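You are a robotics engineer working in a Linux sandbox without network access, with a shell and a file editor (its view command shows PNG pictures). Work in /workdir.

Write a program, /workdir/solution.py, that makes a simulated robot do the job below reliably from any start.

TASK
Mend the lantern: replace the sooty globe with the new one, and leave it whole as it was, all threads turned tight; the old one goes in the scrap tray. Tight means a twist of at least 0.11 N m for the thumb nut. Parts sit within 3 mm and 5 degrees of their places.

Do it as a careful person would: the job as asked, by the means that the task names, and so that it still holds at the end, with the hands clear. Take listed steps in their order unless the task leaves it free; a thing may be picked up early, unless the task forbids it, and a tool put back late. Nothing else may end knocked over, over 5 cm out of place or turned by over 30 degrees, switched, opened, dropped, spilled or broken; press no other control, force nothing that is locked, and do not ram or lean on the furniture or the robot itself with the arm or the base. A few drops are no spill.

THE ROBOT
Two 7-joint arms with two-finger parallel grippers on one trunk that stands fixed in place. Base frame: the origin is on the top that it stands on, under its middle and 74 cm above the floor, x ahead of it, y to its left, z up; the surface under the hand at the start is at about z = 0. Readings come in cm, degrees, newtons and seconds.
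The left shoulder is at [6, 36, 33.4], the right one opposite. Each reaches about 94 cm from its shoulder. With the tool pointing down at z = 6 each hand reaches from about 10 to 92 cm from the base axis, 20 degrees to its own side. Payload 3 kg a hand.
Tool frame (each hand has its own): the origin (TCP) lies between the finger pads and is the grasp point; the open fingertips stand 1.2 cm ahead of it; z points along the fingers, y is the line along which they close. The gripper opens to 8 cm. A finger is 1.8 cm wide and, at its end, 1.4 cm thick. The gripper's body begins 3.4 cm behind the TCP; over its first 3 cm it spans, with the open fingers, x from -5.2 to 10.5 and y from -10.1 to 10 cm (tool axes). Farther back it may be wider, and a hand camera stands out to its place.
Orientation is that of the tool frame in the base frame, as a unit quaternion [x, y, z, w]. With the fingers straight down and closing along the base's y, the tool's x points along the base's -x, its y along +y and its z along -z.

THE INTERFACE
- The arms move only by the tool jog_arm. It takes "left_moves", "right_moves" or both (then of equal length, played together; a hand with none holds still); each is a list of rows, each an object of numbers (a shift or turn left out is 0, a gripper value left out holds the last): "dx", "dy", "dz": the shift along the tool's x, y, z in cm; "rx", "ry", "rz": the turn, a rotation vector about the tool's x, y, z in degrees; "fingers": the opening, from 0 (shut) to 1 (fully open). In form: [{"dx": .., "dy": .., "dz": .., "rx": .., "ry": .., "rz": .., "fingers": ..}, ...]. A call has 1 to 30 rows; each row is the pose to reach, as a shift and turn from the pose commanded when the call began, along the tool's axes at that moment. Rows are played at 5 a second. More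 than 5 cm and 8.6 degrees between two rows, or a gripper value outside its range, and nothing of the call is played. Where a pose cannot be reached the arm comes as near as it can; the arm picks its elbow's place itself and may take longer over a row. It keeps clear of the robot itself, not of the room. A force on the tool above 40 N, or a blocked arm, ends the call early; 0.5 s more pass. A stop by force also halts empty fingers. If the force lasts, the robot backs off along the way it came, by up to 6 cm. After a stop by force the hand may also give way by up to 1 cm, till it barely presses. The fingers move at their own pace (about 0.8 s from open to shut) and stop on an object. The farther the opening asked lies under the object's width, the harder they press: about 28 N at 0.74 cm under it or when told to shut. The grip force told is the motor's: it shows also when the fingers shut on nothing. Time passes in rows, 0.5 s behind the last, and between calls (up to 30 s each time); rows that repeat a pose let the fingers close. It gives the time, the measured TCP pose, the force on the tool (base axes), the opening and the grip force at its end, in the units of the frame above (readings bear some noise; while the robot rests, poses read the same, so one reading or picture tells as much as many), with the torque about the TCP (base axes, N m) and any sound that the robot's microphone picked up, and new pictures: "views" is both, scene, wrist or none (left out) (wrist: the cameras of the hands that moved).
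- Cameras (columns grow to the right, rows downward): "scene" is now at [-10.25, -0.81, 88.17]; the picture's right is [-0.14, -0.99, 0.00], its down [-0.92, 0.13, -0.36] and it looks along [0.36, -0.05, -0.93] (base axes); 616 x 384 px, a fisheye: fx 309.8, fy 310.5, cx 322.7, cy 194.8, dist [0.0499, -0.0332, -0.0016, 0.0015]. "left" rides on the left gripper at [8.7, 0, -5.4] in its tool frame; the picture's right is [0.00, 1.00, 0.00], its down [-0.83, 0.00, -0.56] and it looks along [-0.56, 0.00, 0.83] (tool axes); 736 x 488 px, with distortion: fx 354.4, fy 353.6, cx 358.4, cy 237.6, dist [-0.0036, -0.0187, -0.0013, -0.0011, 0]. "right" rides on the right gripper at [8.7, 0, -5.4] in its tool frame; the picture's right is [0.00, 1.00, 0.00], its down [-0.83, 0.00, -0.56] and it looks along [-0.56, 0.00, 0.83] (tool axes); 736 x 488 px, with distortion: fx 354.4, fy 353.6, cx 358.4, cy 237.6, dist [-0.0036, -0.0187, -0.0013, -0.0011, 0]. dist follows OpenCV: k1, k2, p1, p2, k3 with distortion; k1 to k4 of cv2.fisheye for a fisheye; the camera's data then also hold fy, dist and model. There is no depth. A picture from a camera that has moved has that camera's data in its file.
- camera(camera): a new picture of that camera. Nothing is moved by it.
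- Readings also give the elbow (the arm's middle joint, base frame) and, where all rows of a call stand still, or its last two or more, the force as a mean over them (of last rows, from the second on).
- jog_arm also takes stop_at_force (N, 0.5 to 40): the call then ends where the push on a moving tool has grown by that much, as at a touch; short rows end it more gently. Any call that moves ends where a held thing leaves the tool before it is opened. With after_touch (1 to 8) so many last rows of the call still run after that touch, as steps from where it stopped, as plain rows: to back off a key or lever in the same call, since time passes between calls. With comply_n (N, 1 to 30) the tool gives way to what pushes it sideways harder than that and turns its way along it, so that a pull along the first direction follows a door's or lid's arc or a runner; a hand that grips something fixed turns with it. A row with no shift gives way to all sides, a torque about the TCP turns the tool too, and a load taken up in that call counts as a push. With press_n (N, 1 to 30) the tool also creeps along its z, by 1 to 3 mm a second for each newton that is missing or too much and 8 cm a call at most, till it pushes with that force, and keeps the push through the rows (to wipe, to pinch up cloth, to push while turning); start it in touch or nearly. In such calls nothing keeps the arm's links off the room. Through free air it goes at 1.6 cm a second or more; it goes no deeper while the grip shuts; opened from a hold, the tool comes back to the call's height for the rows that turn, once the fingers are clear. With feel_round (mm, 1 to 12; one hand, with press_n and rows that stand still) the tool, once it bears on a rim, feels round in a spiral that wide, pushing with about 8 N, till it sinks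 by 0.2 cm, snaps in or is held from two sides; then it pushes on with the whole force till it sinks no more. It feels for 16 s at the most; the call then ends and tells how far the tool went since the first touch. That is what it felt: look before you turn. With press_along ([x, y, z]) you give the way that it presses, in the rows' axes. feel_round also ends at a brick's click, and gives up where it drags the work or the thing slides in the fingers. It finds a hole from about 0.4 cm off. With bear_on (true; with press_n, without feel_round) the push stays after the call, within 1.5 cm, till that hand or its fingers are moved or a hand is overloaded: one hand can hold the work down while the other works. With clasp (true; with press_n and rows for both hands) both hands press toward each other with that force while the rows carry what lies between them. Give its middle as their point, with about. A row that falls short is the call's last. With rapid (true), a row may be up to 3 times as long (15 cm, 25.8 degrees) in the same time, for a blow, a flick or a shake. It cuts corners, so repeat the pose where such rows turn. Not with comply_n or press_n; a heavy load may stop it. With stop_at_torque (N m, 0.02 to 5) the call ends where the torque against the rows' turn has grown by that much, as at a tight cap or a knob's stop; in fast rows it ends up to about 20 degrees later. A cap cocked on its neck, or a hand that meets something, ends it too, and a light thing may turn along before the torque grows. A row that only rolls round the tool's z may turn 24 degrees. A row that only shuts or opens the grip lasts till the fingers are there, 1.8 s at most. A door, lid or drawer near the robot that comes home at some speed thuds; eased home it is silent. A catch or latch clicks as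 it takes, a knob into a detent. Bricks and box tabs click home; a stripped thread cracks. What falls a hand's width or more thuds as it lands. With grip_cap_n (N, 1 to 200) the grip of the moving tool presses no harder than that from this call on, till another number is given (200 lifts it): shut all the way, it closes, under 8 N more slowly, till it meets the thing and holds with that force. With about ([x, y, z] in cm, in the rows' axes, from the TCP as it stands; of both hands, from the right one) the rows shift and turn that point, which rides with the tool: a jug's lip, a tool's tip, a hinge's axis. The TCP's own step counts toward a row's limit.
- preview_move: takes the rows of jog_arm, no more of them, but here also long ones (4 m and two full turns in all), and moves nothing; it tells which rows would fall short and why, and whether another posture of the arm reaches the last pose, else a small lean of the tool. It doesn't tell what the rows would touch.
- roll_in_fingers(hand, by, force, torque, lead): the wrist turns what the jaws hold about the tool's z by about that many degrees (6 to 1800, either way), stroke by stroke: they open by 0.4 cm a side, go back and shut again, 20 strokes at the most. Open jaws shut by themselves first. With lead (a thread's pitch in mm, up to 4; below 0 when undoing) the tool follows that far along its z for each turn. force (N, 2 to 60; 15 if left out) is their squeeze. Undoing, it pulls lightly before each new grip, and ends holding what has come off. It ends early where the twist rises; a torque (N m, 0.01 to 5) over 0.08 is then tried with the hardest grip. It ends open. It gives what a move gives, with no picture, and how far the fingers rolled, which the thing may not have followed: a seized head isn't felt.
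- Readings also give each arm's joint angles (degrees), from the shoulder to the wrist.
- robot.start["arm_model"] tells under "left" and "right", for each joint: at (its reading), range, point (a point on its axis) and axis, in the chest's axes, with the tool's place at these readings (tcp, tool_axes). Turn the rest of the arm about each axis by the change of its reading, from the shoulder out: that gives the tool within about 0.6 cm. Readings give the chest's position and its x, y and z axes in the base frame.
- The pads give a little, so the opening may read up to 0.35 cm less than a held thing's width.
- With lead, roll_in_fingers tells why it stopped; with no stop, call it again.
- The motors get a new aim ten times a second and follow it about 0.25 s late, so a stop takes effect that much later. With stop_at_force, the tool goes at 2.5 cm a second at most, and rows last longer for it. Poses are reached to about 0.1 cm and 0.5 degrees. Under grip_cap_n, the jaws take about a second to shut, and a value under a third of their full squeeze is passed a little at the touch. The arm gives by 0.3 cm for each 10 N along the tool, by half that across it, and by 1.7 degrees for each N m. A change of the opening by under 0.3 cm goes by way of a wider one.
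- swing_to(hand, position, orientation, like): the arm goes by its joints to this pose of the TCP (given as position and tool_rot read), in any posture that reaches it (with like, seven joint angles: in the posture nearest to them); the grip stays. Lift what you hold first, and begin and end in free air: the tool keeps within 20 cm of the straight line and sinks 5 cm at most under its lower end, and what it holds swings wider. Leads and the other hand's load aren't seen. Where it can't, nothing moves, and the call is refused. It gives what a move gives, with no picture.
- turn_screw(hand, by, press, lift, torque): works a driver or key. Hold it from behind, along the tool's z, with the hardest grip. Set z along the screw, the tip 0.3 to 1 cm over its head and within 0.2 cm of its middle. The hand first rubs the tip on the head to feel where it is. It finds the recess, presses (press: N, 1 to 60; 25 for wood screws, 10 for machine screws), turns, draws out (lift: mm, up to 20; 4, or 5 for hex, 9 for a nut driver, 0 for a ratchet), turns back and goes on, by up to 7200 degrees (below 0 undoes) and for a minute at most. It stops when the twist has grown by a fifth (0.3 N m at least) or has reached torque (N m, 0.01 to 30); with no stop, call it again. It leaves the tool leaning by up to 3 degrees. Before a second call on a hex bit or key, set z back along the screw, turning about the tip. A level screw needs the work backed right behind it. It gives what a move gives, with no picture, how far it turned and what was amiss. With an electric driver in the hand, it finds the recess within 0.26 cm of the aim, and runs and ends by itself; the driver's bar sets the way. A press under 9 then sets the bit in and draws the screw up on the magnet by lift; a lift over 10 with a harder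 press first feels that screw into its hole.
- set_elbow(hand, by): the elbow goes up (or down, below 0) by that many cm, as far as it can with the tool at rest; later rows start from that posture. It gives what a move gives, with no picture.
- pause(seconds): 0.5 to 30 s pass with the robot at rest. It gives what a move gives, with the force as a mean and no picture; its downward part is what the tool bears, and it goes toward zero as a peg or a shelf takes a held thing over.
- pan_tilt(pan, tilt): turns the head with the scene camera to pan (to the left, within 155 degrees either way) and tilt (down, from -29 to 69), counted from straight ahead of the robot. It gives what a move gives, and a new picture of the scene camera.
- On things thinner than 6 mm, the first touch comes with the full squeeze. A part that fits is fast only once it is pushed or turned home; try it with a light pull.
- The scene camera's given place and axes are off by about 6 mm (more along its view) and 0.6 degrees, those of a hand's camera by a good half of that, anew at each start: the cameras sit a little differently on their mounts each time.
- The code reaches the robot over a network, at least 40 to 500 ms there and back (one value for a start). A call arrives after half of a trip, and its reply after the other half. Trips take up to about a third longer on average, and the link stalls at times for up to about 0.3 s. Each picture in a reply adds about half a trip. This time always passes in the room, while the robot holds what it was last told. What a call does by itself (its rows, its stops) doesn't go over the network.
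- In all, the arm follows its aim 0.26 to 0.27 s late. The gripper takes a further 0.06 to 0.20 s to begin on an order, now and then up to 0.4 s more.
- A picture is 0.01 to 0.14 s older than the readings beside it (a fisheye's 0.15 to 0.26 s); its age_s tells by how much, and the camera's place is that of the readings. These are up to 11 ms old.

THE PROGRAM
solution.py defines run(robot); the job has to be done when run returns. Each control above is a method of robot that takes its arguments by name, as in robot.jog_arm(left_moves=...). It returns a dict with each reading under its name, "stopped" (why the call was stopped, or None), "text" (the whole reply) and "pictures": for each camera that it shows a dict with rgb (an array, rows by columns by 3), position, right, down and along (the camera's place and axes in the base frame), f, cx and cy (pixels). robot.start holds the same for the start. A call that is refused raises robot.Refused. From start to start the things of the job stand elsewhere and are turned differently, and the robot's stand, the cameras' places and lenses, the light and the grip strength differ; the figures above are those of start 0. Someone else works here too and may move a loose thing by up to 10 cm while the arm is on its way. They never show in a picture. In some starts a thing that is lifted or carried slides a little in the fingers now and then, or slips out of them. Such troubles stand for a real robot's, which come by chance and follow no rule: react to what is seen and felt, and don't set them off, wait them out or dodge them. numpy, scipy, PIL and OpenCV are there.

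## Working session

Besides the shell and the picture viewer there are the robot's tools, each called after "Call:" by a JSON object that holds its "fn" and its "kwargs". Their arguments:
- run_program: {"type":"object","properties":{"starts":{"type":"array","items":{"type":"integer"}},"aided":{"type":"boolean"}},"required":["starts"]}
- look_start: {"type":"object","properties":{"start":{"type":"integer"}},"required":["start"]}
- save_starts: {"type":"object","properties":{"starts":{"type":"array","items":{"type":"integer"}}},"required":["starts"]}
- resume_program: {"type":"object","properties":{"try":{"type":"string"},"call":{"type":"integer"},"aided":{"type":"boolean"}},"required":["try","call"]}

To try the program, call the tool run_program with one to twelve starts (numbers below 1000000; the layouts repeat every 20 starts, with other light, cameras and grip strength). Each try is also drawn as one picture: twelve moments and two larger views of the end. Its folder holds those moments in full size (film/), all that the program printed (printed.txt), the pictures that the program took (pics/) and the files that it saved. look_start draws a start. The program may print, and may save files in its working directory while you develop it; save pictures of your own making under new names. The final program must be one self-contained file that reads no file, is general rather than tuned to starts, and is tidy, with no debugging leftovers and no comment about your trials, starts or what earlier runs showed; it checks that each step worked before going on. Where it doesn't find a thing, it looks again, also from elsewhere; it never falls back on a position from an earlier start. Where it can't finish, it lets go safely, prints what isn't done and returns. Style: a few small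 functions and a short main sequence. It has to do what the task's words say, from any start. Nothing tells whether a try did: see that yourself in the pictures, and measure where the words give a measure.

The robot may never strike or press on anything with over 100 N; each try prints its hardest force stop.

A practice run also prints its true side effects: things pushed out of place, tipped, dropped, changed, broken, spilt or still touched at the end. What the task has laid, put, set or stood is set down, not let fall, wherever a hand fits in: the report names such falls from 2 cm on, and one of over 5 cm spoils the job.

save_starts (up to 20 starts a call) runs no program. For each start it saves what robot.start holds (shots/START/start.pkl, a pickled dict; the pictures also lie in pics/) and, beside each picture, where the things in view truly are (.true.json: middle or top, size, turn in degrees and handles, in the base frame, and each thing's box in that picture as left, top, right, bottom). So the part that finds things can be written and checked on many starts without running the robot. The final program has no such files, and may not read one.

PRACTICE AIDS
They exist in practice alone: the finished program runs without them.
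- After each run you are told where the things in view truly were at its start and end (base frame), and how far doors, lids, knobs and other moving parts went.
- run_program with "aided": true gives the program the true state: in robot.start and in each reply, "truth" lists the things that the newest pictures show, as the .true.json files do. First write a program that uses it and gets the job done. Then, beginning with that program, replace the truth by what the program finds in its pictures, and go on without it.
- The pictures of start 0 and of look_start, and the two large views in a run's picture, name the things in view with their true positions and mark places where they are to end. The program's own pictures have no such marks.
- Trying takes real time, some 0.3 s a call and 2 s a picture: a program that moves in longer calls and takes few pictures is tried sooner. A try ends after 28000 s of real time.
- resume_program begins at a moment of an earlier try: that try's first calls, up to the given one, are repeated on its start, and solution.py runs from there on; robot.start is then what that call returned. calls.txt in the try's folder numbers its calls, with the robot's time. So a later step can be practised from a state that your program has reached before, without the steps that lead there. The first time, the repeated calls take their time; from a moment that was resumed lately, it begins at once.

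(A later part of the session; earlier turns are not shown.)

```bash
cd /workdir; cat dev/p1_see.py dev/p2_plan.py
```

```text
"""Mend the lantern: swap its sooty globe for the new one and screw it together again.

Lengths are in cm, angles in degrees, forces in N. The pose of a round thing is
[x, y, height of its foot, tilt about x, tilt about y] in the base frame.
"""
from collections import namedtuple
from contextlib import suppress

import cv2
import numpy as np
from scipy.linalg import block_diag
from scipy.ndimage import gaussian_filter1d, map_coordinates
from scipy.spatial.transform import Rotation

UP = np.array([0.0, 0.0, 1.0])

# Weights on log RGB; across a real edge of that colour the weighted sum steps by more than 1.
YELLOW, RED, DARK, PALE = np.float32([(0, 2.5, -2.5), (5, -5, 0), (-1, -1, -1), (-8, 0, 8)])

# A contour is the outline of coaxial circles (radius, height); only the sharp circles are fitted.
Contour = namedtuple("Contour", "circles colour count sharp")
SHAPES = {
    "lantern": [Contour([(5.45, 0.2), (5.29, 3.7), (5.12, 4.53), (4.96, 5.08)], YELLOW, 96, (1, 2, 3))],
    "nut": [Contour([(1.26, 0.5), (1.28, 1.41), (1.2, 1.53)], YELLOW, 48, (0, 1, 2)),
            Contour([(0.324, 1.53)], DARK, 16, (0,))],
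    "hood": [Contour([(3.67, 0.14), (1.5, 3.24)], RED, 72, (0, 1)), Contour([(0.342, 3.24)], DARK, 16, (0,))],
    "sooty globe": [Contour([(2.79, 0), (2.78, 6.2)], DARK + PALE / 2, 72, (1,))],
    "new globe": [Contour([(2.79, 0), (2.78, 6.2)], PALE, 72, (0, 1)), Contour([(2.52, 0)], -PALE, 36, (0,))],
}
# The whole profile (radius, height) of a part, and the tilts at which it can come to rest when it falls.
Body = namedtuple("Body", "profile tilts")
BODIES = {
    "nut": Body([(0.8, 0), (0.8, 0.5), (1.27, 0.5), (1.27, 1.53)], (90, 180)),
    "hood": Body([(3.67, 0), (3.67, 0.25), (1.56, 1.7), (1.56, 3.24)], (123, 180)),
    "sooty globe": Body([(2.79, 0), (2.79, 6.2)], (90,)),
    "new globe": Body([(2.79, 0), (2.79, 6.2)], (90,)),
}
# Flat things: corners of the face that is looked for, its colour, and the headings that it may have.
Panel = namedtuple("Panel", "corners colour headings step")
PANELS = {
    "tray": Panel([(-6.5, -5.5, 3), (6.5, -5.5, 3), (6.5, 5.5, 3), (-6.5, 5.5, 3)], RED, range(0, 180, 10), 1.0),
    "leaflet": Panel([(-21, -9.6, 0.3), (21, -9.6, 0.3), (21, 4, 26.4), (-21, 4, 26.4)], PALE, range(-140, -39, 4), 1.5),
}


def turn(axis, degrees):
    return Rotation.from_rotvec(np.multiply.outer(np.radians(degrees), axis)).as_matrix()


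def spin_between(axes, other):
    return Rotation.from_matrix(axes.T @ other).as_rotvec(degrees=True)


def at(xy, z):
    return np.array([xy[0], xy[1], z], float)


def tilt_of(pose):
    return turn([pose[3], pose[4], 0], 1.0)


def tipped(tilt, heading):
    return turn(UP, heading) @ turn([0, 1.0, 0], tilt)


def extent(name, level, cosine):
    """How far a part reaches from the point at that level on its axis, in a direction with that cosine to the axis."""
    radius, height = np.array(BODIES[name].profile).T
    return np.max(radius * np.sqrt(max(1 - cosine**2, 0)) + (height - level) * cosine)


def middle_height(name, tilt):
    return extent(name, BODIES[name].profile[-1][1] / 2, -np.cos(np.radians(tilt)))


def grid(centre, radius, step):
    offsets = np.arange(-round(radius / step), round(radius / step) + 1) * step
    x, y = np.meshgrid(centre[0] + offsets, centre[1] + offsets)
    return np.stack([x.ravel(), y.ravel(), np.full(x.size, centre[2])], 1)


# ---------------------------------------------------------------- seeing

class View:
    """A picture with its lens and its camera's pose, corrected by the error of the camera's mount."""

    def __init__(self, picture, mount=np.zeros(6)):
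        self.picture = picture
        self.rgb = picture["rgb"].astype(np.float32)
        self.tone = np.log(cv2.GaussianBlur(self.rgb, (0, 0), 0.8) + 8)
        axes = np.array([picture[key] for key in ("right", "down", "along")]).T
        self.given = np.array(picture["position"], float), Rotation.from_matrix(axes).as_matrix()
        self.correct(mount)

    def correct(self, mount):
        position, axes = self.given
        self.mount, self.eye, self.axes = mount, position + axes @ mount[:3], axes @ turn(mount[3:], 1.0)

    def project(self, points):
        x, y, z = np.moveaxis((points - self.eye) @ self.axes, -1, 0)
        lens, k = self.picture, self.picture["dist"]
        if lens["model"] == "fisheye":
            r = np.hypot(x, y) + 1e-9
            a = np.arctan2(r, z)
            gain = a * np.polyval([k[3], k[2], k[1], k[0], 1], a * a) / r
            u, v = x * gain, y * gain
        else:
            x, y = x / np.maximum(z, 0.1), y / np.maximum(z, 0.1)
            r2 = np.minimum(x * x + y * y, 2)
            gain = np.polyval([k[4], k[1], k[0], 1], r2)
            u = x * gain + 2 * k[2] * x * y + k[3] * (r2 + 2 * x * x)
            v = y * gain + 2 * k[3] * x * y + k[2] * (r2 + 2 * y * y)
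        return np.stack([lens["cx"] + lens["f"] * u, lens["cy"] + lens["fy"] * v], -1)

    def shade(self, points, colour):
        return sample(self.tone @ colour, self.project(points))


def sample(image, pixels):
    return map_coordinates(image, [pixels[..., 1], pixels[..., 0]], order=1, cval=np.nan)


def outline(circles, eye, count):
    """Points where the line of sight from eye grazes the circles, their outward directions and circles."""
    angle = np.arange(count) * 2 * np.pi / count
    out = np.stack([np.cos(angle), np.sin(angle), 0 * angle], 1)
    radius, height = np.array(circles, float).T
    circle = ((radius - (eye @ out.T)[..., None]) / (eye[..., 2, None, None] - height)).argmax(-1)
    return out * radius[circle][..., None] + height[circle][..., None] * UP, out, circle


def contrast(view, points, out, colour, width):
    """How well a rim of that colour shows at the points, from about 0 to 1."""
    inside = np.fmax(view.shade(points - 0.3 * width * out, colour), view.shade(points - width * out, colour))
    step = inside - view.shade(points + width * out, colour)
    return np.nan_to_num(np.clip(step / 2, -0.5, 1)).mean(-1)


def scan_round(view, name, places, width):
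    contour = SHAPES[name][0]
    points, out, _ = outline(contour.circles, view.eye - places, 24)
    return contrast(view, places[:, None] + points, out, contour.colour, width)


def scan_panel(view, name, places):
    """The best score of a flat thing at each place, and its heading there."""
    panel = PANELS[name]
    corners = np.array(panel.corners, float)
    sides = np.roll(corners, -1, 0) - corners
    points = (corners + sides * np.linspace(0.1, 0.9, 5)[:, None, None]).reshape(-1, 3)
    out = np.tile(-np.roll(sides / np.linalg.norm(sides, axis=1, keepdims=True), -1, 0), (5, 1))
    scores = np.array([contrast(view, places[:, None] + points @ spin.T, out @ spin.T, panel.colour, panel.step)
                       for spin in turn(UP, panel.headings)])
    return scores.max(0), np.array(panel.headings)[scores.argmax(0)]


def match_silhouette(view, name, place, tilt):
    """Match a part that lies near the place at that tilt; gives (score, place under its middle, tilt, heading)."""
    profile = np.array(BODIES[name].profile)
    rings = profile[:, None, :1] * turn(UP, range(0, 360, 15))[:, :, 0] + (profile[:, None, 1:] - profile[-1, 1] / 2) * UP
    shade = view.tone @ SHAPES[name][0].colour
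    heading = 0.0
    for turns in (np.arange(0, 360, 15), np.arange(-15, 16, 5), np.arange(-6, 7, 2)):
        middle = place + UP * middle_height(name, tilt)
        centre = view.project(middle)
        cell = max(np.abs(rings).max() * view.picture["f"] / np.linalg.norm(middle - view.eye) / 28, 0.7)
        patch = sample(shade, centre + cell * np.mgrid[-96:96, -96:96].T)
        patch = np.nan_to_num(np.clip((patch - np.median(np.nan_to_num(patch))) / 2, 0, 1))
        matches = []
        for angle in heading + turns if tilt % 180 else [0.0]:
            corners = np.int32(16 * ((view.project(middle + rings @ tipped(tilt, angle).T) - centre) / cell + 64))
            mask = np.zeros((128, 128), np.float32)
            for pair in zip(corners, corners[1:]):
                cv2.fillConvexPoly(mask, cv2.convexHull(np.vstack(pair)), 1, shift=4)
            rim = mask - cv2.GaussianBlur(mask, (0, 0), 4)
            _, score, _, pixel = cv2.minMaxLoc(cv2.matchTemplate(patch, rim / rim[rim > 0].sum(), cv2.TM_CCORR))
            matches.append((score, angle, pixel))
        score, heading, pixel = max(matches)
        slopes = view.project(middle + 0.1 * np.eye(3)[:2]) - centre
        place = place + at(0.1 * np.linalg.lstsq(slopes.T, cell * (np.array(pixel) - 32), rcond=None)[0], 0)
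    return score, place, tilt, heading % (180 if "globe" in name else 360)


def find_edges(view, contour, pose, reach):
    """Points of the contour, with the normal and the pixel of the edge that shows within reach of each."""
    tilt = tilt_of(pose)
    points, out, circle = outline(contour.circles, (view.eye - pose[:3]) @ tilt, contour.count)
    pixels, ahead, outside = [view.project((points + 0.01 * d) @ tilt.T + pose[:3]) for d in (0, np.cross(UP, out), out)]
    normals = (ahead - pixels)[:, ::-1] * [1, -1]
    normals *= np.sign((normals * (outside - pixels)).sum(1, keepdims=True)) / np.linalg.norm(normals, axis=1, keepdims=True)
    offsets = np.arange(-reach - 2.5, reach + 2.6, 0.5)
    lines = pixels[:, None] + offsets[:, None] * normals[:, None]
    colours = np.array([sample(view.rgb[..., c], lines) for c in range(3)])
    slope = np.nan_to_num(np.linalg.norm(gaussian_filter1d(colours, 1.5, order=1), axis=0))
    shade = sample(view.tone @ contour.colour, lines)
    step, middle = shade[:, :-10] - shade[:, 10:], slope[:, 5:-5]
    peak = (middle >= slope[:, 4:-6]) & (middle > slope[:, 6:-4]) & (step > 1)
    merit = np.where(peak, np.sqrt(middle) * np.minimum(step, 3) / (1 + (offsets[5:-5] / reach) ** 2), 0)
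    best = merit.argmax(1) + 5
    before, top, after = [slope[np.arange(len(best)), best + k] for k in (-1, 0, 1)]
    offset = offsets[best] + 0.25 * (before - after) / np.minimum(before - 2 * top + after, -1e-6)
    found = (merit.max(1) > 0) & np.isin(circle, contour.sharp)
    return points[found], normals[found], (pixels + offset[:, None] * normals)[found]


def fit(views, things, reaches=(6, 4, 2.5), mount_spread=0.0):
    """Fit things, each (name, guess of its pose, matrix whose columns are that guess's spreads), to their edges.

    With a mount_spread the camera's mount is fitted too. Gives the poses and the share of each outline seen.
    """
    guess = np.concatenate([views[0].mount] + [pose for _, pose, _ in things])
    spread = block_diag(mount_spread * np.eye(6), *[spread for _, _, spread in things])
    spread = spread[:, spread.any(0)]
    change, unit = np.zeros(spread.shape[1]), np.eye(spread.shape[1])

    def apply(change):
        state = guess + spread @ change
        for view in views:
            view.correct(state[:6])
        return state[6:].reshape(-1, 5)

    def misses(change):
        poses = apply(change)
        return np.concatenate([((view.project(points @ tilt_of(poses[k]).T + poses[k, :3]) - pixels) * normals).sum(1)
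                               for view, k, (points, normals, pixels) in edges])

    for reach in reaches:
        poses = apply(change)
        edges = [(view, k, find_edges(view, contour, poses[k], reach))
                 for view in views for k, thing in enumerate(things) for contour in SHAPES[thing[0]]]
        miss = misses(change)
        jacobian = np.array([(misses(change + 1e-3 * column) - miss) / 1e-3 for column in unit])
        for scale in np.geomspace(reach / 2, reach / 5, 6):
            weighted = jacobian / (scale**2 + miss**2) * scale
            change = change - np.linalg.solve(weighted @ jacobian.T + unit, weighted @ miss + change)
            miss = misses(change)
    owners = np.concatenate([np.full(len(found[0]), k) for _, k, found in edges])
    counts = [len(views) * sum(contour.count for contour in SHAPES[name]) for name, _, _ in things]
    return apply(change), np.bincount(owners[np.abs(miss) < 1], minlength=len(things)) / counts


# ---------------------------------------------------------------- room for the arms

TRAVEL = 36.0
PARKED = np.array([-130.0, 10, 50, 90, 0, 80, 0])
# Balls (x, y, z, radius in the tool frame) that cover the hand with its camera, and the shut fingers.
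HAND = np.array(
    [(0, y, z, r) for y in (-7.6, -5, -2.5, 0, 2.5, 5, 7.6) for z, r in ((-5.6, 2.4), (-8.0, 2.8))]
    + [(9.8, 0, -7.2, 2.5), (6.5, 0, -8.7, 1.3), (-4.0, 0, -6.3, 2.0), (-4.0, 0, -8.5, 2.0)]
    + [(0, y, -12.5, 3.0) for y in (-6.5, 6.5)] + [(0, 0, z, 4.8) for z in (-14, -19, -24)])
FINGERS = np.array([(0, side * y, z, r) for side in (-1, 1) for y, z, r in ((1.3, -2.0, 1.4), (0.7, 0.3, 1.1))])

# A way down to a thing: the hand's lean and, down there, the fingers' opening, a further lean that the hand
# rocks to, the headings that it may have (None: any), and whether the wrist must have room for a whole turn.
Way = namedtuple("Way", "lean opening rock headings spin", defaults=(8.0, None, None, False))


def post(xy, radius, top):
    return xy[0], xy[1], 0.0, 0.0, 0.0, radius, -10.0, top


def block(xy, heading, half, top, bottom=-10.0):
    return xy[0], xy[1], np.radians(heading), half[0], half[1], 0.0, bottom, top


MAST = [post((0, 0), 5.3, 9), block((-2, 0), 0, (9.4, 3), 11, 9), post((-1.5, 0), 3.5, 25), post((-6, 0), 5, 55)]
FIXED = MAST + [solid for y in (-36, 36) for solid in (post((6, y), 6.3, 27), post((6, y), 7.5, 9), block((-1, y), 0, (9, 9.5), 7))]


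def distance(points, solids):
    x, y, heading, half_x, half_y, radius, bottom, top = np.array(solids).T
    dx, dy, z = points[..., :1] - x, points[..., 1:2] - y, points[..., 2:]
    u = np.abs(dx * np.cos(heading) + dy * np.sin(heading)) - half_x
    v = np.abs(dy * np.cos(heading) - dx * np.sin(heading)) - half_y
    flat = np.hypot(np.maximum(u, 0), np.maximum(v, 0)) - radius
    return np.hypot(np.maximum(flat, 0), np.maximum(np.maximum(z - top, bottom - z), 0)).min(-1)


def tool_axes(heading, lean=0.0):
    """The fingers point down, or lean by that much with the camera on top; they close level."""
    return turn(UP, heading) @ np.diag([-1.0, 1.0, -1.0]) @ turn([0, 1.0, 0], lean)


def way_down(station, way, heading, top=TRAVEL):
    """The poses (position, tool axes, opening) from high over the station to the end of the way."""
    heights = np.linspace(top, station[2], int(max(top - station[2], 0) / 4) + 2)
    path = [(at(station, z), tool_axes(heading, way.lean), 8 if z > station[2] else way.opening) for z in heights]
    leans = [] if way.rock is None else np.linspace(way.lean, way.rock, 5)[1:]
    return path + [(station, tool_axes(heading, lean), way.opening) for lean in leans]


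class Chain:
    """The kinematics of one arm, for many sets of joint angles at once."""

    def __init__(self, model, chest):
        self.zero = np.array(model["at"])
        self.low, self.high = np.array(model["range"]).T
        self.points = np.array(model["point"]) + chest
        self.axes = np.array(model["axis"]) / np.linalg.norm(model["axis"], axis=1, keepdims=True)
        self.tcp = np.array(model["tcp"]) + chest
        self.tool = Rotation.from_matrix(np.array(model["tool_axes"]).T).as_matrix()
        self.side = np.sign(self.points[0, 1])
        self.other_arm = self.balls(PARKED[None], 8)[0][0, :7] * [1, -1, 1]

    def forward(self, q):
        rot, shift = np.tile(np.eye(3), (len(q), 1, 1)), np.zeros((len(q), 3))
        points, axes = [], []
        for j in range(7):
            points.append(rot @ self.points[j] + shift)
            axes.append(rot @ self.axes[j])
            rot = rot @ turn(self.axes[j], q[:, j] - self.zero[j])
            shift = points[-1] - rot @ self.points[j]
        return rot @ self.tcp + shift, rot @ self.tool, np.stack(points, 1), np.stack(axes, 1)

    def solve(self, q, position, axes, rounds):
        for _ in range(rounds):
            tcp, rot, points, joints = self.forward(q)
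            error = np.hstack([(position - tcp) / 30, Rotation.from_matrix(axes @ rot.transpose(0, 2, 1)).as_rotvec()])
            jacobian = np.concatenate([np.cross(joints, tcp[:, None] - points) / 30, joints], 2)
            damped = jacobian.transpose(0, 2, 1) @ jacobian + 1e-3 * np.eye(6)
            step = np.degrees(jacobian @ np.linalg.solve(damped, error[..., None]))[..., 0]
            q = np.clip(q + step / np.maximum(1, np.abs(step).max(1, keepdims=True) / 25), self.low, self.high)
        return q, np.linalg.norm(error, axis=1) < 0.005

    def balls(self, q, opening):
        """Centres and radii of balls that cover the upper arm (7), the forearm (9), the hand and the fingers (4)."""
        tcp, rot, p, a = self.forward(q)
        forearm, out = -self.side * a[:, 4], -self.side * a[:, 5]
        links = [(p[:, 1] + k * a[:, 1], 6.0) for k in (-7, 7)]
        links += [(p[:, 1] + k * (p[:, 2] - p[:, 1]), 6.0) for k in (0.3, 0.55, 0.8)]
        links += [(p[:, 3] + k * a[:, 3], 5.7) for k in (-6, 6)]
        links += [(p[:, 4] - k * forearm, 5.7) for k in (33, 27, 21)]
        links += [(p[:, 4] - k * forearm + 8 * out, 4.5) for k in (16, 11, 5.5, 0)]
        links += [(p[:, 4] + k * out, 5.2) for k in (0, 5)]
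        hand = np.vstack([HAND, FINGERS + np.sign(FINGERS) * [0, opening / 2, 0, 0]])
        centres = tcp[:, None] + hand[:, :3] @ rot.transpose(0, 2, 1)
        return np.hstack([np.stack([c for c, _ in links], 1), centres]), np.r_[[r for _, r in links], hand[:, 3]]

    def clearance(self, q, opening, solids):
        centres, radii = self.balls(q, opening)
        to_things = distance(centres[:, 7:], solids + FIXED) - radii[7:]
        to_table = centres[:, 7:-4, 2] - radii[7:-4] + 2
        to_itself = np.linalg.norm(centres[:, 14:, None] - centres[:, None, :4], axis=3) - radii[14:, None] - radii[:4]
        to_other = np.linalg.norm(centres[:, 7:, None] - self.other_arm, axis=3) - radii[7:, None] - 9
        return np.min([to_things.min(1), to_table.min(1), to_itself.min((1, 2)), to_other.min((1, 2))], 0)

    def follow(self, q, path, solids, spin=False):
        """The least room along a path, to things and to the joints' limits, and the joints at its end."""
        room = np.full(len(q), 6.0)
        for k, (position, axes, opening) in enumerate(path):
            q, solved = self.solve(q, position, axes, 5 if k else 26)
            margin = np.minimum(q - self.low, self.high - q)
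            margin[:, 3] = 2 * np.minimum(margin[:, 3], q[:, 3] - 30)
            room = np.where(solved, np.minimum(room, margin.min(1) / 4), -10)
            for extra in range(0, 360 if spin else 1, 45):
                room = np.minimum(room, self.clearance(q + extra * np.eye(7)[6], opening, solids))
        return room, q

    def postures(self, station, way, solids):
        """The best few postures with room for a way down to the station: (merit, heading, joints at the top)."""
        bearing = np.degrees(np.arctan2(station[1] - self.points[0, 1], station[0] - self.points[0, 0]))
        rolls = np.arange(-60.0, -20, 10) if way.spin else np.arange(-220.0, 135, 10)
        if way.headings is not None:
            rolls = (self.side * (way.headings - bearing) + 220) % 360 - 220
        swivel, roll = [g.ravel() for g in np.meshgrid([0, -30, 30, -70, 70], rolls)]
        q = np.tile([0.0, 15, 0, 115, 0, 50, 0], (len(roll), 1))
        q[:, 0], q[:, 2], q[:, 6] = swivel - self.side * bearing, -swivel, roll
        heading = bearing + self.side * roll
        room, q = self.follow(q, way_down(station, way, heading)[::-1], solids, way.spin)
        merit = room - (np.abs(q[:, 2]) + np.abs(q[:, 4]) + np.abs(q[:, 6] + 45) / 4) / 200
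        return [(merit[i], heading[i], q[i]) for i in np.argsort(-merit) if room[i] > -0.2][:6]
```

```bash
cd /workdir; cat dev/p3_arm.py dev/p4_bench.py
```

```text
# ---------------------------------------------------------------- the arms

# seat: height of the foot on the lantern; catch: height at which it can hang up on its way there,
# and sink: how much lower it is surely past that; grip: height of the TCP over the foot, and waist: the same
# if it has fallen over; opening, squeeze and width are those of the fingers, leans those of the hand.
Part = namedtuple("Part", "radius height seat catch sink grip waist opening squeeze width leans")
PARTS = {
    "nut": Part(1.3, 1.53, 19.3, 20.7, 0.4, 1.8, 1.0, 4.6, 200, 2.52, (0,)),
    "hood": Part(3.7, 3.24, 16.1, 19.85, 0.4, 3.1, 0.15, 5.5, 20, 3.12, (0,)),
    "sooty globe": Part(2.8, 6.2, 10.4, 11.3, 0.7, 5.2, 3.1, 8.0, 15, 5.5, (45, 58)),
    "new globe": Part(2.8, 6.2, 10.4, 11.3, 0.7, 5.2, 3.1, 8.0, 15, 5.5, (45, 58)),
}
GIVE = 0.04


class Setback(Exception):
    """A step went wrong and may be tried again."""


class NoWay(Setback):
    """An arm has no room to get where it should."""


def as_rows(moves):
    return [dict(zip(("dx", "dy", "dz", "rx", "ry", "rz"), map(float, move))) for move in moves]


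class Arm:
    """One arm: its readings, its camera, its way down, the pose last commanded (aim), and the part
    that it holds (load) with the TCP's height over that part's lowest point (grip).

    The aim is reckoned from the moves and, in free air, drawn a little toward the readings so that it can't drift.
    """

    def __init__(self, robot, name):
        self.robot, self.name = robot, name
        self.chain = Chain(robot.start["arm_model"][name], np.array(robot.start["chest position"]))
        self.mount, self.way = np.zeros(6), Way(0)
        self.load, self.grip, self.least_width = None, 0.0, 0.0
        self.read(robot.start)
        self.aim = self.position, self.axes

    def read(self, reply):
        self.position, quaternion, self.force, self.moment, self.joints, self.width = [
            np.array(reply[f"{self.name}_{key}"], float)
            for key in ("position", "tool_rot", "force", "moment", "joint angles", "width")]
        self.axes, self.parked = Rotation.from_quat(quaternion).as_matrix(), False
        self.stopped = bool(reply["stopped"])

    def check_load(self):
        if self.load and self.width < self.least_width:
            name, self.load = self.load, None
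            raise Setback(f"the {name} is no longer between the fingers")

    def heading(self):
        return np.degrees(np.arctan2(-self.aim[1][0, 1], self.aim[1][1, 1]))

    def view(self):
        return View(self.robot.camera(camera=self.name)["pictures"][self.name], self.mount)

    def jog(self, moves, fingers=None, **options):
        """Play rows of (shift, turn) along the tool's axes; tells whether the last one was reached."""
        rows = as_rows(moves)
        if fingers is not None:
            rows[0]["fingers"] = fingers / 8
        reply = self.robot.jog_arm(**{f"{self.name}_moves": rows}, **options)
        self.read(reply)
        arrived = not self.stopped and "out of reach" not in reply["text"]
        position, axes = self.aim[0] + self.aim[1] @ moves[-1][:3], self.aim[1] @ turn(moves[-1][3:], 1.0)
        share = 1.0 if not arrived else 0.3 if np.any(moves) and abs(self.force[2]) < 2.5 else 0.0
        self.aim = position + share * (self.position - position), axes @ turn(spin_between(axes, self.axes), share)
        self.check_load()
        return arrived

    def offset_to(self, position, axes):
        """The shift and turn, along the tool's axes, from the aim to a pose."""
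        return np.r_[self.aim[1].T @ (position - self.aim[0]), spin_between(self.aim[1], axes)]

    def glide(self, position, axes=None, step=3.0, **options):
        """Go straight to a pose, by so many cm a row."""
        axes = self.aim[1] if axes is None else axes
        while True:
            move = self.offset_to(position, axes)
            count = int(max(np.linalg.norm(move[:3]) / step, np.linalg.norm(move[3:]) / 7)) + 1
            shares = np.minimum(np.arange(1, count + 2) / count, 1)
            arrived = self.jog(np.outer(shares[:30], move), **options)
            if not arrived or count < 30:
                return arrived

    def move(self, position, axes=None, **options):
        if not self.glide(position, axes, **options):
            raise Setback(f"the {self.name} hand was stopped on its way")

    def roll(self, degrees, step=22.0, **options):
        count = int(abs(degrees) / step) + 1
        shares = np.minimum(np.arange(1, count + 2) / count, 1)
        return self.jog(np.outer(shares, [0, 0, 0, 0, 0, degrees]), **options)

    def bear_down(self, force):
        """Press on what the fingers grip with about that force, by the give of the arm."""
        for _ in range(2):
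            if abs(force - self.force[2]) > 2.5:
                self.jog(np.outer([0.5, 1, 1], [0, 0, GIVE * (force - self.force[2]), 0, 0, 0]))

    def roll_room(self, sense):
        """How far the wrist may still roll clockwise (sense 1) or back (sense -1), seen from behind."""
        limit = self.chain.high[6] if sense * self.chain.side < 0 else self.chain.low[6]
        return max(abs(limit - self.joints[6]) - 20, 0)

    def open(self, width):
        self.load = None
        self.jog(np.zeros((1, 6)), fingers=width)

    def close_on(self, name, fallen=False):
        part = PARTS[name]
        self.jog(np.zeros((2, 6)), fingers=0, grip_cap_n=part.squeeze)
        self.least_width, most_width = (1.0, 7.8) if fallen else (part.width - 0.5, part.width + 0.4)
        if not self.least_width < self.width < most_width:
            raise Setback(f"the fingers closed to {self.width:.1f} cm, not on the {name}")

    def rise(self):
        if self.position[2] < TRAVEL - 2:
            self.glide(at(self.aim[0], TRAVEL))

    def swing(self, position, axes, joints):
        try:
            self.read(self.robot.swing_to(hand=self.name, position=position.tolist(), like=joints.tolist(),
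                                          orientation=Rotation.from_matrix(axes).as_quat().tolist()))
        except self.robot.Refused:
            return False
        self.aim = (self.position, self.axes) if self.stopped else (position, axes)
        self.check_load()
        return not self.stopped

    def can_follow(self, path):
        rows = as_rows(self.offset_to(position, axes) for position, axes, _ in path)
        return self.robot.preview_move(**{f"{self.name}_moves": rows})["text"].startswith("every row")

    def park(self):
        if not self.parked:
            self.rise()
            position, axes = self.chain.forward(PARKED[None])[:2]
            self.parked = self.swing(position[0], axes[0], PARKED)


# ---------------------------------------------------------------- what is where

LEAST_SCORE = {"leaflet": 0.4, "tray": 0.45, "lantern": 0.22, "nut": 0.55, "hood": 0.35,
               "sooty globe": 0.5, "new globe": 0.5}
LEAST_SEEN = {"lantern": 0.1, "nut": 0.4, "hood": 0.3, "sooty globe": 0.22, "new globe": 0.3}
STANDING, SEATED = np.diag([1.0, 1.0, 0, 0, 0]), np.diag([0.5, 0.5, 0.3, 0, 0])
TRAY_FLOOR = 0.4
NO_ROOM = -10.0


def upright(place):
    return np.r_[place, 0.0, 0.0]


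def pinpoint(view, name, places, spread):
    """The exact pose of a round thing that is at one of the close-set places, and the share of it that is seen."""
    guess = upright(places[scan_round(view, name, places, 0.2).argmax()])
    poses, seen = fit([view], [(name, guess, spread)])
    return poses[0], seen[0]


def examine(view, name, place):
    """The exact (place, tilt, heading) of a round thing near the place, or None if it isn't there."""
    if place[2] > 5:
        pose, seen = pinpoint(view, name, grid(place, 0.1, 0.1), SEATED)
    else:
        pose, seen = pinpoint(view, name, grid(place, 1.2, 0.1), STANDING)
        if name in BODIES and seen < (0.72 if np.linalg.norm(view.eye - place) < 20 else 0.55):
            matches = [match_silhouette(view, name, place, tilt) for tilt in (0,) + BODIES[name].tilts]
            score, middle, tilt, heading = max(matches, key=lambda match: match[0])
            if tilt and score > 0.35:
                return middle, tilt, heading
    return (pose[:3], 0, 0.0) if seen >= LEAST_SEEN[name] else None


class Bench:
    """The things as last seen: place (the foot, under the middle), tilt and heading.

    A thing that is held or lost has no place.
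    """

    def __init__(self, robot):
        self.robot, self.arms = robot, [Arm(robot, "left"), Arm(robot, "right")]
        self.place, self.tilt, self.heading = {}, dict.fromkeys(PARTS, 0), {}
        self.overview, self.missed = None, {}

    def mounted(self):
        return [name for name in PARTS if name in self.place and self.place[name][2] > 5]

    def in_tray(self, place):
        return distance(place, [block(self.place["tray"], self.heading["tray"], (6, 5), 3)]) == 0

    def note(self, name, place):
        self.place[name] = place
        if name == "lantern":
            self.place.update({part: at(place, self.place[part][2]) for part in self.mounted()})

    def solids_of(self, name):
        place = self.place.get(name)
        if place is None:
            return []
        if name == "lantern":
            return [post(place, 5.5, 7.5), post(place, 3.4, 11.5), post(place, 1, 20.8)]
        if name == "tray":
            return [block(place + out * turn(UP, self.heading[name] + k)[:, 0], self.heading[name] + k, (0.2, half), 3)
                    for k, out, half in ((0, 6.3, 5.5), (90, 5.3, 6.5), (180, 6.3, 5.5), (270, 5.3, 6.5))]
        if name == "leaflet":
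            back = turn(UP, self.heading[name])[:, 1]
            return [block(place + back * k / 4, self.heading[name], (21, 9.7 - k / 4), 9 + k) for k in (0, 9, 18)]
        radius, height = PARTS[name][:2]
        if self.tilt[name] % 180:
            radius, height = np.hypot(radius, height / 2), 2 * radius
        return [post(place, radius, place[2] + height)]

    def solids(self, target=None):
        """What a hand must keep clear of on its way to the target; of the lantern as a target, the canister."""
        if target == "lantern" or target in self.mounted():
            others = set(self.place) - {"lantern", *self.mounted()}
            return self.solids_of("lantern")[:1] + [solid for name in others for solid in self.solids_of(name)]
        return [solid for name in self.place if name != target for solid in self.solids_of(name)]

    def room(self, arm, way, target, station):
        postures = arm.chain.postures(station, way, self.solids(target))
        return postures[0][0] if postures else NO_ROOM

    def hidden(self, view, name, points):
        """Whether something else stands between the camera and each point."""
        screens = {"leaflet": [], "lantern": ["leaflet"]}.get(name, ["leaflet", "lantern", *self.mounted()])
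        solids = FIXED + [solid for screen in screens for solid in self.solids_of(screen)]
        shares = np.minimum(np.arange(0, 26, 2.0)[:, None] / (view.eye[2] - points[:, None, 2:]), 1)
        return distance(points[:, None] + (view.eye - points)[:, None] * shares, solids).min(1) <= 0

    def candidates(self, view, name, step):
        """Places to look at: round the thing's last place or, if it has none, all over the table.

        Left out are the other globe's place and, in the overview, those where a closer look found nothing.
        """
        seats = np.zeros((0, 3))
        if name in PARTS and "lantern" in self.place and view.mount.any():
            heights = PARTS[name].seat + np.arange(0, 0.65 if name == "nut" else 0.05, 0.1)
            seats = self.place["lantern"] + np.outer(heights, UP)
        if name in self.mounted():
            return seats
        places = grid(at(self.place[name], 0), 14, step) if name in self.place else grid((40, 0, 0), 45, step)
        places = places[~self.hidden(view, name, places + UP * (PARTS[name].height if name in PARTS else 3))]
        taken = [place for other, place in self.place.items() if other != name and "globe" in name and "globe" in other]
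        for place in taken + self.missed.get(name, []) * (not view.mount.any()):
            places = places[np.linalg.norm(places - place, axis=1) > 4.5]
        return places if name in self.place else np.vstack([places, seats])

    def sight(self, view, name):
        """Look for a thing in a view and note where and how it lies; tells whether it shows."""
        step = PANELS[name].step if name in PANELS else 0.35 if name == "nut" else 0.6
        places = self.candidates(view, name, step)
        if len(places) == 0:
            return False
        if name in PANELS:
            scores, headings = scan_panel(view, name, places)
        else:
            scores = scan_round(view, name, places, step)
        place = places[scores.argmax()]
        if scores.max() < (0.3 if name in PARTS and view.mount.any() else LEAST_SCORE[name]):
            return False
        if name in PANELS:
            self.heading[name] = headings[scores.argmax()]
        elif view.mount.any():
            floor = TRAY_FLOOR if name in PARTS and "tray" in self.place and self.in_tray(place) else 0
            found = examine(view, name, place + UP * floor)
            if found is None:
                return False
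            place, self.tilt[name], self.heading[name] = found
        elif name not in self.place:
            self.tilt[name] = 0
        self.note(name, place)
        return True

    def observe(self, arm, name):
        """Make sure with a hand's camera that a thing is about where it was, and note its exact place."""
        view = arm.view()
        for thing in ["lantern"] * (name in self.mounted()) + [name]:
            if not self.sight(view, thing):
                place = self.place.pop(thing)
                self.missed[thing] = self.missed.get(thing, []) + [place] * (thing in PARTS)
                raise Setback(f"the {thing} isn't where it was")

    def is_bare_table(self, spot):
        """Whether the overview shows the table's own colour all round the spot."""
        table = np.nanmedian(self.overview.shade(grid((30, 5, 0), 20, 2), PALE))
        return (np.abs(self.overview.shade(grid(spot, 5, 2.5), PALE) - table) < 1.3).all()
```

```bash
cd /workdir; cat dev/p5_job.py
```

```text
# ---------------------------------------------------------------- getting there

HOVER = 22.7


def lookouts(bench):
    """Views of the table, from ever other places."""
    for arm in bench.arms:
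        if arm.mount.any() and not arm.parked:
            arm.rise()
            yield arm.view()
        arm.park()
    for pan, tilt in ((0, 66), (25, 62), (-25, 62)):
        bench.robot.pan_tilt(pan=pan, tilt=tilt)
        view = View(bench.robot.camera(camera="scene")["pictures"]["scene"])
        bench.overview = bench.overview or view
        yield view
    for arm in bench.arms:
        for x, y in ((42, 14), (26, 0), (46, 34), (26, -16)):
            place = at((x, y * arm.chain.side), TRAVEL)
            for _, heading, joints in arm.chain.postures(place, Way(35), bench.solids())[:1]:
                if arm.swing(place, tool_axes(heading, 35), joints):
                    yield arm.view()
        arm.park()


def find(bench, *names):
    """Find those of the things whose places aren't known."""
    names = ("leaflet", "lantern", "tray") + names
    views = lookouts(bench)
    while missing := [name for name in names if name not in bench.place]:
        view = next(views, None)
        if view is None:
            raise LookupError(f"the {missing[0]} can't be found")
        for name in dict.fromkeys(names):
            if name != "leaflet" or view.picture["model"] == "fisheye" or name in missing:
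                bench.sight(view, name)


def options(bench, ways, stations):
    """The arms and ways with room at the first station (thing, place of the TCP); those roomy at all come first."""
    ranked = []
    for arm in bench.arms:
        for way in ways:
            rooms = [bench.room(arm, way, thing, place) for thing, place in stations]
            if rooms[0] > NO_ROOM:
                ranked.append((min(rooms) + rooms[0] / 10 + 0.5 * (not arm.parked) - way.lean / 30, arm, way))
    return [option[1:] for option in sorted(ranked, key=lambda option: -option[0])]


def carry_over(bench, arm, thing, station):
    """Carry the held part straight over the station, just above the lantern's top, if there is room for that."""
    start, end = at(arm.aim[0], HOVER + arm.grip), at(station, HOVER + arm.grip)

    def path(spin):
        level = [(start + k * (end - start), tool_axes(arm.heading() + k * spin, arm.way.lean), 8)
                 for k in np.linspace(0, 1, 8, endpoint=False)]
        return level + way_down(station, arm.way, arm.heading() + spin, end[2])

    spins = np.arange(-120.0, 121, 15)
    room, _ = arm.chain.follow(np.tile(arm.joints, (len(spins), 1)), path(spins), bench.solids(thing))
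    best = np.argmax(np.minimum(room, 3) - np.abs(spins) / 90)
    poses = path(spins[best])
    return room[best] > 1.5 and arm.can_follow(poses) and arm.glide(start) and arm.glide(end, poses[8][1])


def go_over(bench, arm, thing, station):
    """Go high over the station, in a posture that reaches straight down to it, if any does."""
    for other in bench.arms:
        if other is not arm:
            other.park()
    if arm.load and carry_over(bench, arm, thing, station):
        return True
    arm.rise()
    for _, heading, joints in arm.chain.postures(station, arm.way, bench.solids(thing)):
        path = way_down(station, arm.way, heading)
        if arm.swing(*path[0][:2], joints) and arm.can_follow(path):
            return True
    return False


def approach(bench, arm, thing, offset, heights, back=0.0):
    """Come down toward the point at an offset from a thing, and follow the thing if it has been moved.

    The hand looks from each of the heights, and from so far back.
    """
    for _ in range(3):
        planned = bench.place[thing]
        if not go_over(bench, arm, thing, planned + offset):
            raise NoWay(f"the {arm.name} arm finds no way down to the {thing}")
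        for height in heights:
            behind = back * turn(UP, arm.heading())[:, 0]
            arm.glide(at(bench.place[thing] + offset + behind, min(height, arm.aim[0][2])))
            bench.observe(arm, thing)
            if np.linalg.norm(bench.place[thing] - planned) > 3:
                break
        else:
            return
    raise Setback(f"the {thing} doesn't stay in its place")


def fit_mount(bench, views, names, reaches):
    """Fit the camera's mount, and the lantern's place, to views of these parts of it; tells whether they agree."""
    things = [(name, upright(bench.place[name]), SEATED if name == "nut" else STANDING) for name in names]
    poses, seen = fit(views, things, reaches, mount_spread=0.4)
    bench.note("lantern", at(poses[0], 0))
    return all(share >= LEAST_SEEN[name] for name, share in zip(names, seen))


def calibrate(bench, arm):
    """Find how the hand's camera sits on its mount, from views of the whole lantern at several heights and rolls."""
    arm.way = Way(0 if bench.room(arm, Way(0), "lantern", at(bench.place["lantern"], 21)) > 0 else 45)
    approach(bench, arm, "lantern", UP * 21, [TRAVEL])
    views, axes = [], arm.aim[1]
    sense = 1 if arm.roll_room(1) > arm.roll_room(-1) else -1
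    for roll, height in ((0, TRAVEL), (25, 30), (50, 27), (0, 24.5)):
        arm.move(at(bench.place["lantern"], height), axes @ turn(UP, sense * roll))
        views.append(arm.view())
        if len(views) == 1:
            pose, _ = pinpoint(views[0], "hood", grid(bench.place["hood"], 3, 0.1), STANDING)
            bench.note("lantern", at(pose, 0))
        fit_mount(bench, views, ("hood", "nut"), (24, 12, 6, 3))
    if not fit_mount(bench, views, ("lantern", "hood", "nut"), (6, 4, 3)):
        raise Setback("the views of the lantern don't agree")
    arm.mount = views[0].mount


def usual_ways(name, spin=False):
    return [Way(lean, PARTS[name].opening, spin=spin) for lean in PARTS[name].leans]


def free_spots(bench, arm):
    """Places for the held part on the bare table, well away from everything; the best first.

    The arm reaches them with ease, and so does the one that can bring the part to the lantern.
    """
    part = PARTS[arm.load]
    on_lantern = "lantern", bench.place["lantern"] + UP * (part.seat + part.grip)
    users = [(arm, arm.way)] + options(bench, usual_ways(arm.load), [on_lantern])[:1]
    spots = grid((38, 5, 0), 33, 3)
    spots = spots[np.abs(spots[:, 0] - 38) <= 18]
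    merit = np.minimum(distance(spots + UP, bench.solids() + FIXED), 12)
    merit -= 0.05 * np.linalg.norm(spots - bench.place["lantern"], axis=1)
    for other in bench.arms:
        reach = np.linalg.norm(spots[:, :2] - other.chain.points[0, :2], axis=1)
        merit -= (0.4 if other in dict(users) else 0.1) * np.maximum(np.abs(reach - 47) - 14, 0)
    for spot in filter(bench.is_bare_table, spots[np.argsort(-merit)[:80]]):
        if all(bench.room(user, way, None, spot + UP * arm.grip) > 2 for user, way in users):
            yield spot


# ---------------------------------------------------------------- handling the parts

LOWEST_GRIP, PALM = 1.7, 3.1
LEAN_DOWN, LEAN_UP = -28, 50


def grip_offset(bench, name):
    """From a part's place to the point where it is gripped."""
    part, tilt = PARTS[name], bench.tilt[name]
    if not tilt:
        return UP * part.grip
    point = UP * middle_height(name, tilt) + tipped(tilt, bench.heading[name])[:, 2] * (part.waist - part.height / 2)
    return at(point, max(point[2], LOWEST_GRIP))


def reach_for(bench, name, ways, goals=()):
    """Bring an open hand close over a part by one of the ways; gives its arm, or None if there is no room."""
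    offset = grip_offset(bench, name)
    station = bench.place[name] + offset
    for arm, arm.way in options(bench, ways, [(name, station), *goals]):
        arm.open(8)
        with suppress(NoWay):
            approach(bench, arm, name, offset, np.linspace(TRAVEL, station[2] + 4.5, 2 if station[2] > 10 else 3))
            return arm
    return None


def close_in(arm, point, axes=None):
    """Narrow the fingers and lower them round the part at the point."""
    if arm.way.opening < 8:
        arm.open(arm.way.opening)
    arm.move(point + UP * 3, axes)
    arm.move(point, step=0.4, stop_at_force=4)


def lift(bench, arm, name):
    """Draw the gripped part straight up till it is free of the lantern or the table."""
    clear = 21.2 - bench.place[name][2] if name in bench.mounted() else 1.0
    place, start = bench.place.pop(name), arm.aim[0]
    arm.load, arm.grip, arm.way = name, start[2] - place[2], Way(*arm.way[:2])
    if not arm.glide(start + UP * clear, step=0.4, stop_at_force=2.5):
        arm.glide(start, step=0.2, stop_at_force=4)
        arm.load, bench.place[name] = None, place
        raise Setback(f"the {name} doesn't come free")


def let_go(bench, arm, place):
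    name = arm.load
    arm.open(arm.way.opening)
    bench.place[name] = place
    arm.move(arm.aim[0] + UP * 5, step=1.5)
    if arm.way.rock:
        arm.move(arm.aim[0], tool_axes(arm.heading(), arm.way.lean), fingers=8)
    bench.observe(arm, name)


def set_down(bench, arm, spot):
    """Lower the held part till it touches down on the spot, and let go."""
    level = spot + UP * arm.grip
    arm.move(level + UP * 4)
    arm.glide(at(level, max(level[2] - 0.8, LOWEST_GRIP - 0.1)), step=0.17, stop_at_force=2.5)
    if arm.position[2] > level[2] + 2:
        raise Setback(f"the {arm.load} meets something on its way down")
    let_go(bench, arm, spot)


def set_aside(bench, arm):
    for spot in free_spots(bench, arm):
        if go_over(bench, arm, None, spot + UP * arm.grip):
            return set_down(bench, arm, spot)
    raise Setback("there is no free place on the table")


def turn_over(bench, arm, name, lean):
    """Rock the hand to that lean just over the table, and let the gripped part settle on its next side."""
    place, point, axes = bench.place.pop(name), arm.aim[0], tool_axes(arm.heading(), lean)
    to_middle = axes @ arm.aim[1].T @ (place + UP * middle_height(name, bench.tilt[name]) - point)
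    tilt = bench.tilt[name] - (LEAN_UP - LEAN_DOWN)
    level = max(middle_height(name, tilt) - to_middle[2], LOWEST_GRIP)
    arm.load, arm.grip = name, level
    arm.move(at(point, max(level, point[2]) + 1.5), step=0.5)
    arm.move(arm.aim[0], axes, stop_at_force=5)
    arm.glide(at(point, level), step=0.15, stop_at_force=2.5)
    let_go(bench, arm, at(point + to_middle, 0))


def rescue_ways(bench, name):
    """The ways to turn a part over where it lies, and the ways to lift it out as it is."""
    part, tilt = PARTS[name], bench.tilt[name]
    opening = min(2 * part.radius + 2, 8) if tilt else part.opening
    square = bench.heading[name] + np.array([0, 180]) if tilt % 180 else None
    askew = np.add.outer(square, [0, -12, 12, -24, 24]).ravel() if tilt % 180 and name != "nut" else None
    roomy = distance(bench.place[name] + UP, bench.solids(name) + FIXED) > part.radius + 2.5
    turns = [Way(LEAN_UP, opening, LEAN_DOWN, square)] if tilt and roomy else []
    return turns, [Way(lean, opening, None, askew) for lean in (0, 25, LEAN_UP)]


def put_right(bench, name):
    """Turn a fallen part toward upright; move one that is hemmed in, fallen or not, to a free spot."""
    tilt, heading = bench.tilt[name], bench.heading.get(name)
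    turns, lifts = rescue_ways(bench, name)
    arm = reach_for(bench, name, turns) or reach_for(bench, name, lifts)
    if not arm:
        raise Setback(f"no hand has room to get at the {name}")
    if name == "nut" and tilt == 180:  # seen from straight above, its two ends look alike
        bench.tilt[name] = bench.tilt[name] or tilt
    swerve = (bench.heading[name] - heading + 90) % 180 - 90 if arm.way.headings is not None else 0
    if bench.tilt[name] != tilt or abs(swerve) > 12:
        return
    axis = tipped(tilt, bench.heading[name])[:, 2]
    from_camera_side = arm.way.rock and axis @ turn(UP, arm.heading())[:, 0] < -0.1
    axes = tool_axes(arm.heading() + swerve, LEAN_DOWN if from_camera_side else arm.way.lean)
    past_palm = max(extent(name, PARTS[name].waist, -axis @ axes[:, 2]) - PALM, 0)
    close_in(arm, bench.place[name] + grip_offset(bench, name) + (-past_palm * axes[:, 2] if tilt else 0.3 * UP), axes)
    arm.close_on(name, fallen=tilt > 0)
    if arm.way.rock:
        turn_over(bench, arm, name, LEAN_UP if from_camera_side else LEAN_DOWN)
    else:
        lift(bench, arm, name)
        set_aside(bench, arm)


def fetch(bench, name, goal=None, spin=False):
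    """Bring open fingers round a part that is to go to the goal, once it stands upright with room round it."""
    part = PARTS[name]
    for _ in range(8):
        if not bench.tilt[name]:
            level = part.grip + (part.seat if goal == "lantern" else TRAY_FLOOR)
            goals = [(goal, at(bench.place[goal], level))] if goal else []
            arm = reach_for(bench, name, usual_ways(name, spin), goals)
            if arm and not bench.tilt[name]:
                close_in(arm, bench.place[name] + UP * part.grip)
                return arm
        if name in bench.mounted():
            break
        put_right(bench, name)
    raise Setback(f"no hand gets the {name} upright between its fingers")


def pose_in_hand(arm):
    """Look at the held part; gives the tool axes that set it upright and its foot's offset from the TCP then."""
    name, across = arm.load, arm.axes[:, 1]
    ahead, grip = np.cross(across, UP), PARTS[name].grip
    places = arm.position - UP * grip + grid((0, 0, 0), 1.2, 0.1) @ np.array([ahead, UP, across])
    slides = [upright(0.3 * ahead), upright(0.3 * UP), upright(0.1 * across)]
    pivots = [np.r_[np.radians(k) * grip * np.cross(UP, axis), k * axis[:2]] for k, axis in ((5, across), (0.3, ahead))]
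    pose, seen = pinpoint(arm.view(), name, places, np.array(slides + pivots * (len(SHAPES[name]) > 1)).T)
    if seen < LEAST_SEEN[name]:
        raise Setback(f"the {name} doesn't show upright between the fingers")
    level = tilt_of(pose).T
    return level @ arm.axes, level @ (pose[:3] - arm.position)


def measure_axis(bench, arm):
    """Fix the lantern's axis from two sides, with the tool pointing down."""
    quarter = 90 if arm.roll_room(1) > arm.roll_room(-1) else -90
    views = [arm.view()]
    arm.roll(quarter)
    views.append(arm.view())
    arm.roll(-quarter)
    (pose,), (seen,) = fit(views, [("lantern", upright(bench.place["lantern"]), STANDING)])
    if seen < LEAST_SEEN["lantern"]:
        raise Setback("the lantern doesn't show clearly")
    bench.note("lantern", pose[:3])


def thread_on(bench, arm):
    """Get the held part past the edge that it can catch on; gives its foot's offset from the TCP.

    Where it catches, it is lifted and tried again a hair to the side.
    """
    part = PARTS[arm.load]
    for tries in (3, 8, 16):
        arm.move(at(bench.place["lantern"], HOVER + part.grip), step=1)
        axes, offset = pose_in_hand(arm)
        for k in range(tries):
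            aim = bench.place["lantern"] - offset + 0.035 * np.sqrt(k) * turn(UP, 137.5 * k)[:, 0]
            if k == 0:
                arm.move(aim + UP * (HOVER - 1), axes)
            arm.move(aim + UP * (part.catch + 0.3), step=0.4, stop_at_force=4)
            if arm.glide(aim + UP * (part.catch - part.sink), step=0.1, stop_at_force=2):
                return offset
    raise Setback(f"the {arm.load} doesn't go onto the lantern")


def seat(bench, arm):
    """Lower the held part into its place on the lantern, and let go."""
    name, part = arm.load, PARTS[arm.load]
    approach(bench, arm, "lantern", UP * (part.seat + part.grip), [TRAVEL, HOVER + part.grip])
    if arm.way.lean == 0:
        measure_axis(bench, arm)
    offset = thread_on(bench, arm)
    rest, aim = THREAD_START if name == "nut" else part.seat, arm.aim[0] + offset
    if arm.glide(at(aim, min(aim[2], rest + 0.4)) - offset, step=0.25, stop_at_force=4):
        arm.glide(at(aim, rest - 0.5) - offset, step=0.08, stop_at_force=3)
    if abs(arm.position[2] + offset[2] - rest) > 0.3:
        raise Setback(f"the {name} doesn't sink home")
    let_go(bench, arm, at(bench.place["lantern"], rest))


# ---------------------------------------------------------------- the thumb nut

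THREAD_START = 19.9
TIGHT = 0.16


def regrip_nut(bench, arm, sense):
    """Wind the open hand back for a stroke in that sense, centre it on the nut and grip; gives the nut's height."""
    arm.bear_down(0)
    arm.open(4.2)
    arm.roll(-sense * arm.roll_room(-sense))
    pose, seen = pinpoint(arm.view(), "nut", grid(bench.place["nut"], 0.6, 0.1), SEATED)
    if seen < LEAST_SEEN["nut"]:
        del bench.place["nut"]
        raise Setback("the nut isn't between the fingers")
    bench.note("lantern", at(pose, 0))
    bench.note("nut", pose[:3])
    arm.move(pose[:3] + UP * PARTS["nut"].grip, tool_axes(arm.heading()))
    arm.close_on("nut")
    return pose[2]


def unscrew(bench, arm):
    """Turn the nut till it rises no more. Bearing down on it keeps the lantern from turning along."""
    last = None
    for _ in range(16):
        height = regrip_nut(bench, arm, -1)
        if last is None:
            for _ in range(6):
                arm.bear_down(14)
                arm.roll(-7, step=3)
        elif height > THREAD_START - 0.08 and height - last < 0.04:
            return
        arm.bear_down(6)
        arm.roll(-arm.roll_room(-1))
        last = height
    raise Setback("the nut doesn't come off its thread")


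def run_down(bench, arm):
    """Turn the nut down its thread, slowly near its seat, till the twist rises there."""
    for _ in range(16):
        near = regrip_nut(bench, arm, 1) < PARTS["nut"].seat + 0.13
        while arm.roll_room(1) > 25:
            arm.bear_down(9)
            stroke, step = (130, 6) if near else (360, 22)
            if not arm.roll(min(arm.roll_room(1) - 15, stroke), step, stop_at_torque=0.09):
                break
        if near and arm.stopped:
            return
    raise Setback("the nut doesn't run down to its seat")


def snug_up(bench, arm):
    """Turn on by small steps till the twist holds at TIGHT; grip anew before the fingers slide onto the hood."""
    for force in (12, 12, 13, 14, 15, 16, 17):
        lowest = regrip_nut(bench, arm, 1) + PARTS["nut"].grip - 0.3
        twists = [0.0]
        while len(twists) < 20 and arm.position[2] > lowest:
            arm.bear_down(force + 3 * (max(twists) > 0.12))
            arm.roll(3, step=2)
            twists.append(arm.moment[2])
            if np.mean(twists[-2:]) > TIGHT:
                return arm.bear_down(0)
    raise Setback("the nut doesn't get tight")


# ---------------------------------------------------------------- the job

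def look_over(bench, _):
    for arm in bench.arms:
        if not arm.mount.any():
            calibrate(bench, arm)


def take_off(bench, name):
    """Take the nut or the hood off the lantern and set it on the table."""
    if name in bench.mounted():
        arm = fetch(bench, name, spin=name == "nut")
        if name == "nut":
            unscrew(bench, arm)
        else:
            arm.close_on(name)
        lift(bench, arm, name)
        set_aside(bench, arm)


def scrap(bench, name):
    arm = fetch(bench, name, "tray")
    arm.close_on(name)
    lift(bench, arm, name)
    approach(bench, arm, "tray", UP * (TRAY_FLOOR + arm.grip), [TRAVEL], back=10)
    arm.move(at(bench.place["tray"], arm.aim[0][2]))
    set_down(bench, arm, at(bench.place["tray"], TRAY_FLOOR))
    arm.rise()
    bench.observe(arm, "tray")
    if not bench.in_tray(bench.place[name]):
        raise Setback(f"the {name} isn't in the tray")


def put_on(bench, name):
    arm = fetch(bench, name, "lantern")
    arm.close_on(name)
    lift(bench, arm, name)
    seat(bench, arm)


def tighten(bench, name):
    if name not in bench.mounted():
        put_on(bench, name)
    arm = fetch(bench, name, spin=True)
    run_down(bench, arm)
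    snug_up(bench, arm)
    arm.load = name
    let_go(bench, arm, bench.place[name])
    if abs(bench.place[name][2] - PARTS[name].seat) > 0.15:
        raise Setback("the nut has bound short of its seat")


def free_hands(bench):
    """Put down what is held, open the fingers and lift the hands clear."""
    for arm in bench.arms:
        if arm.load:
            set_aside(bench, arm)
        if not arm.parked:
            arm.open(8)
            arm.rise()


def carry_out(bench, step, name):
    """Do a step; after a setback free the hands, look for what is lost and try again."""
    for _ in range(12):
        try:
            free_hands(bench)
            find(bench, name)
            return step(bench, name)
        except Setback as reason:
            print(f"Setback: {reason}.")
    raise LookupError("it went wrong too often")


def withdraw(bench):
    for _ in range(4):
        with suppress(Setback):
            free_hands(bench)
            for arm in bench.arms:
                arm.park()
            return


STEPS = [
    ("look the lantern over", look_over, "lantern"),
    ("take the thumb nut off", take_off, "nut"),
    ("take the hood off", take_off, "hood"),
    ("put the sooty globe in the scrap tray", scrap, "sooty globe"),
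    ("set the new globe in", put_on, "new globe"),
    ("put the hood back", put_on, "hood"),
    ("screw the thumb nut tight", tighten, "nut"),
]


def run(robot):
    bench, done = Bench(robot), 0
    try:
        find(bench)
        for name in ("sooty globe", "hood", "nut"):
            bench.note(name, at(bench.place["lantern"], PARTS[name].seat))
        find(bench, "new globe")
        for _, step, name in STEPS:
            carry_out(bench, step, name)
            done += 1
        print("The lantern is mended.")
    except LookupError as reason:
        print(f"Giving up, as {reason}. Not done: {', '.join(words for words, _, _ in STEPS[done:])}.")
    withdraw(bench)
```

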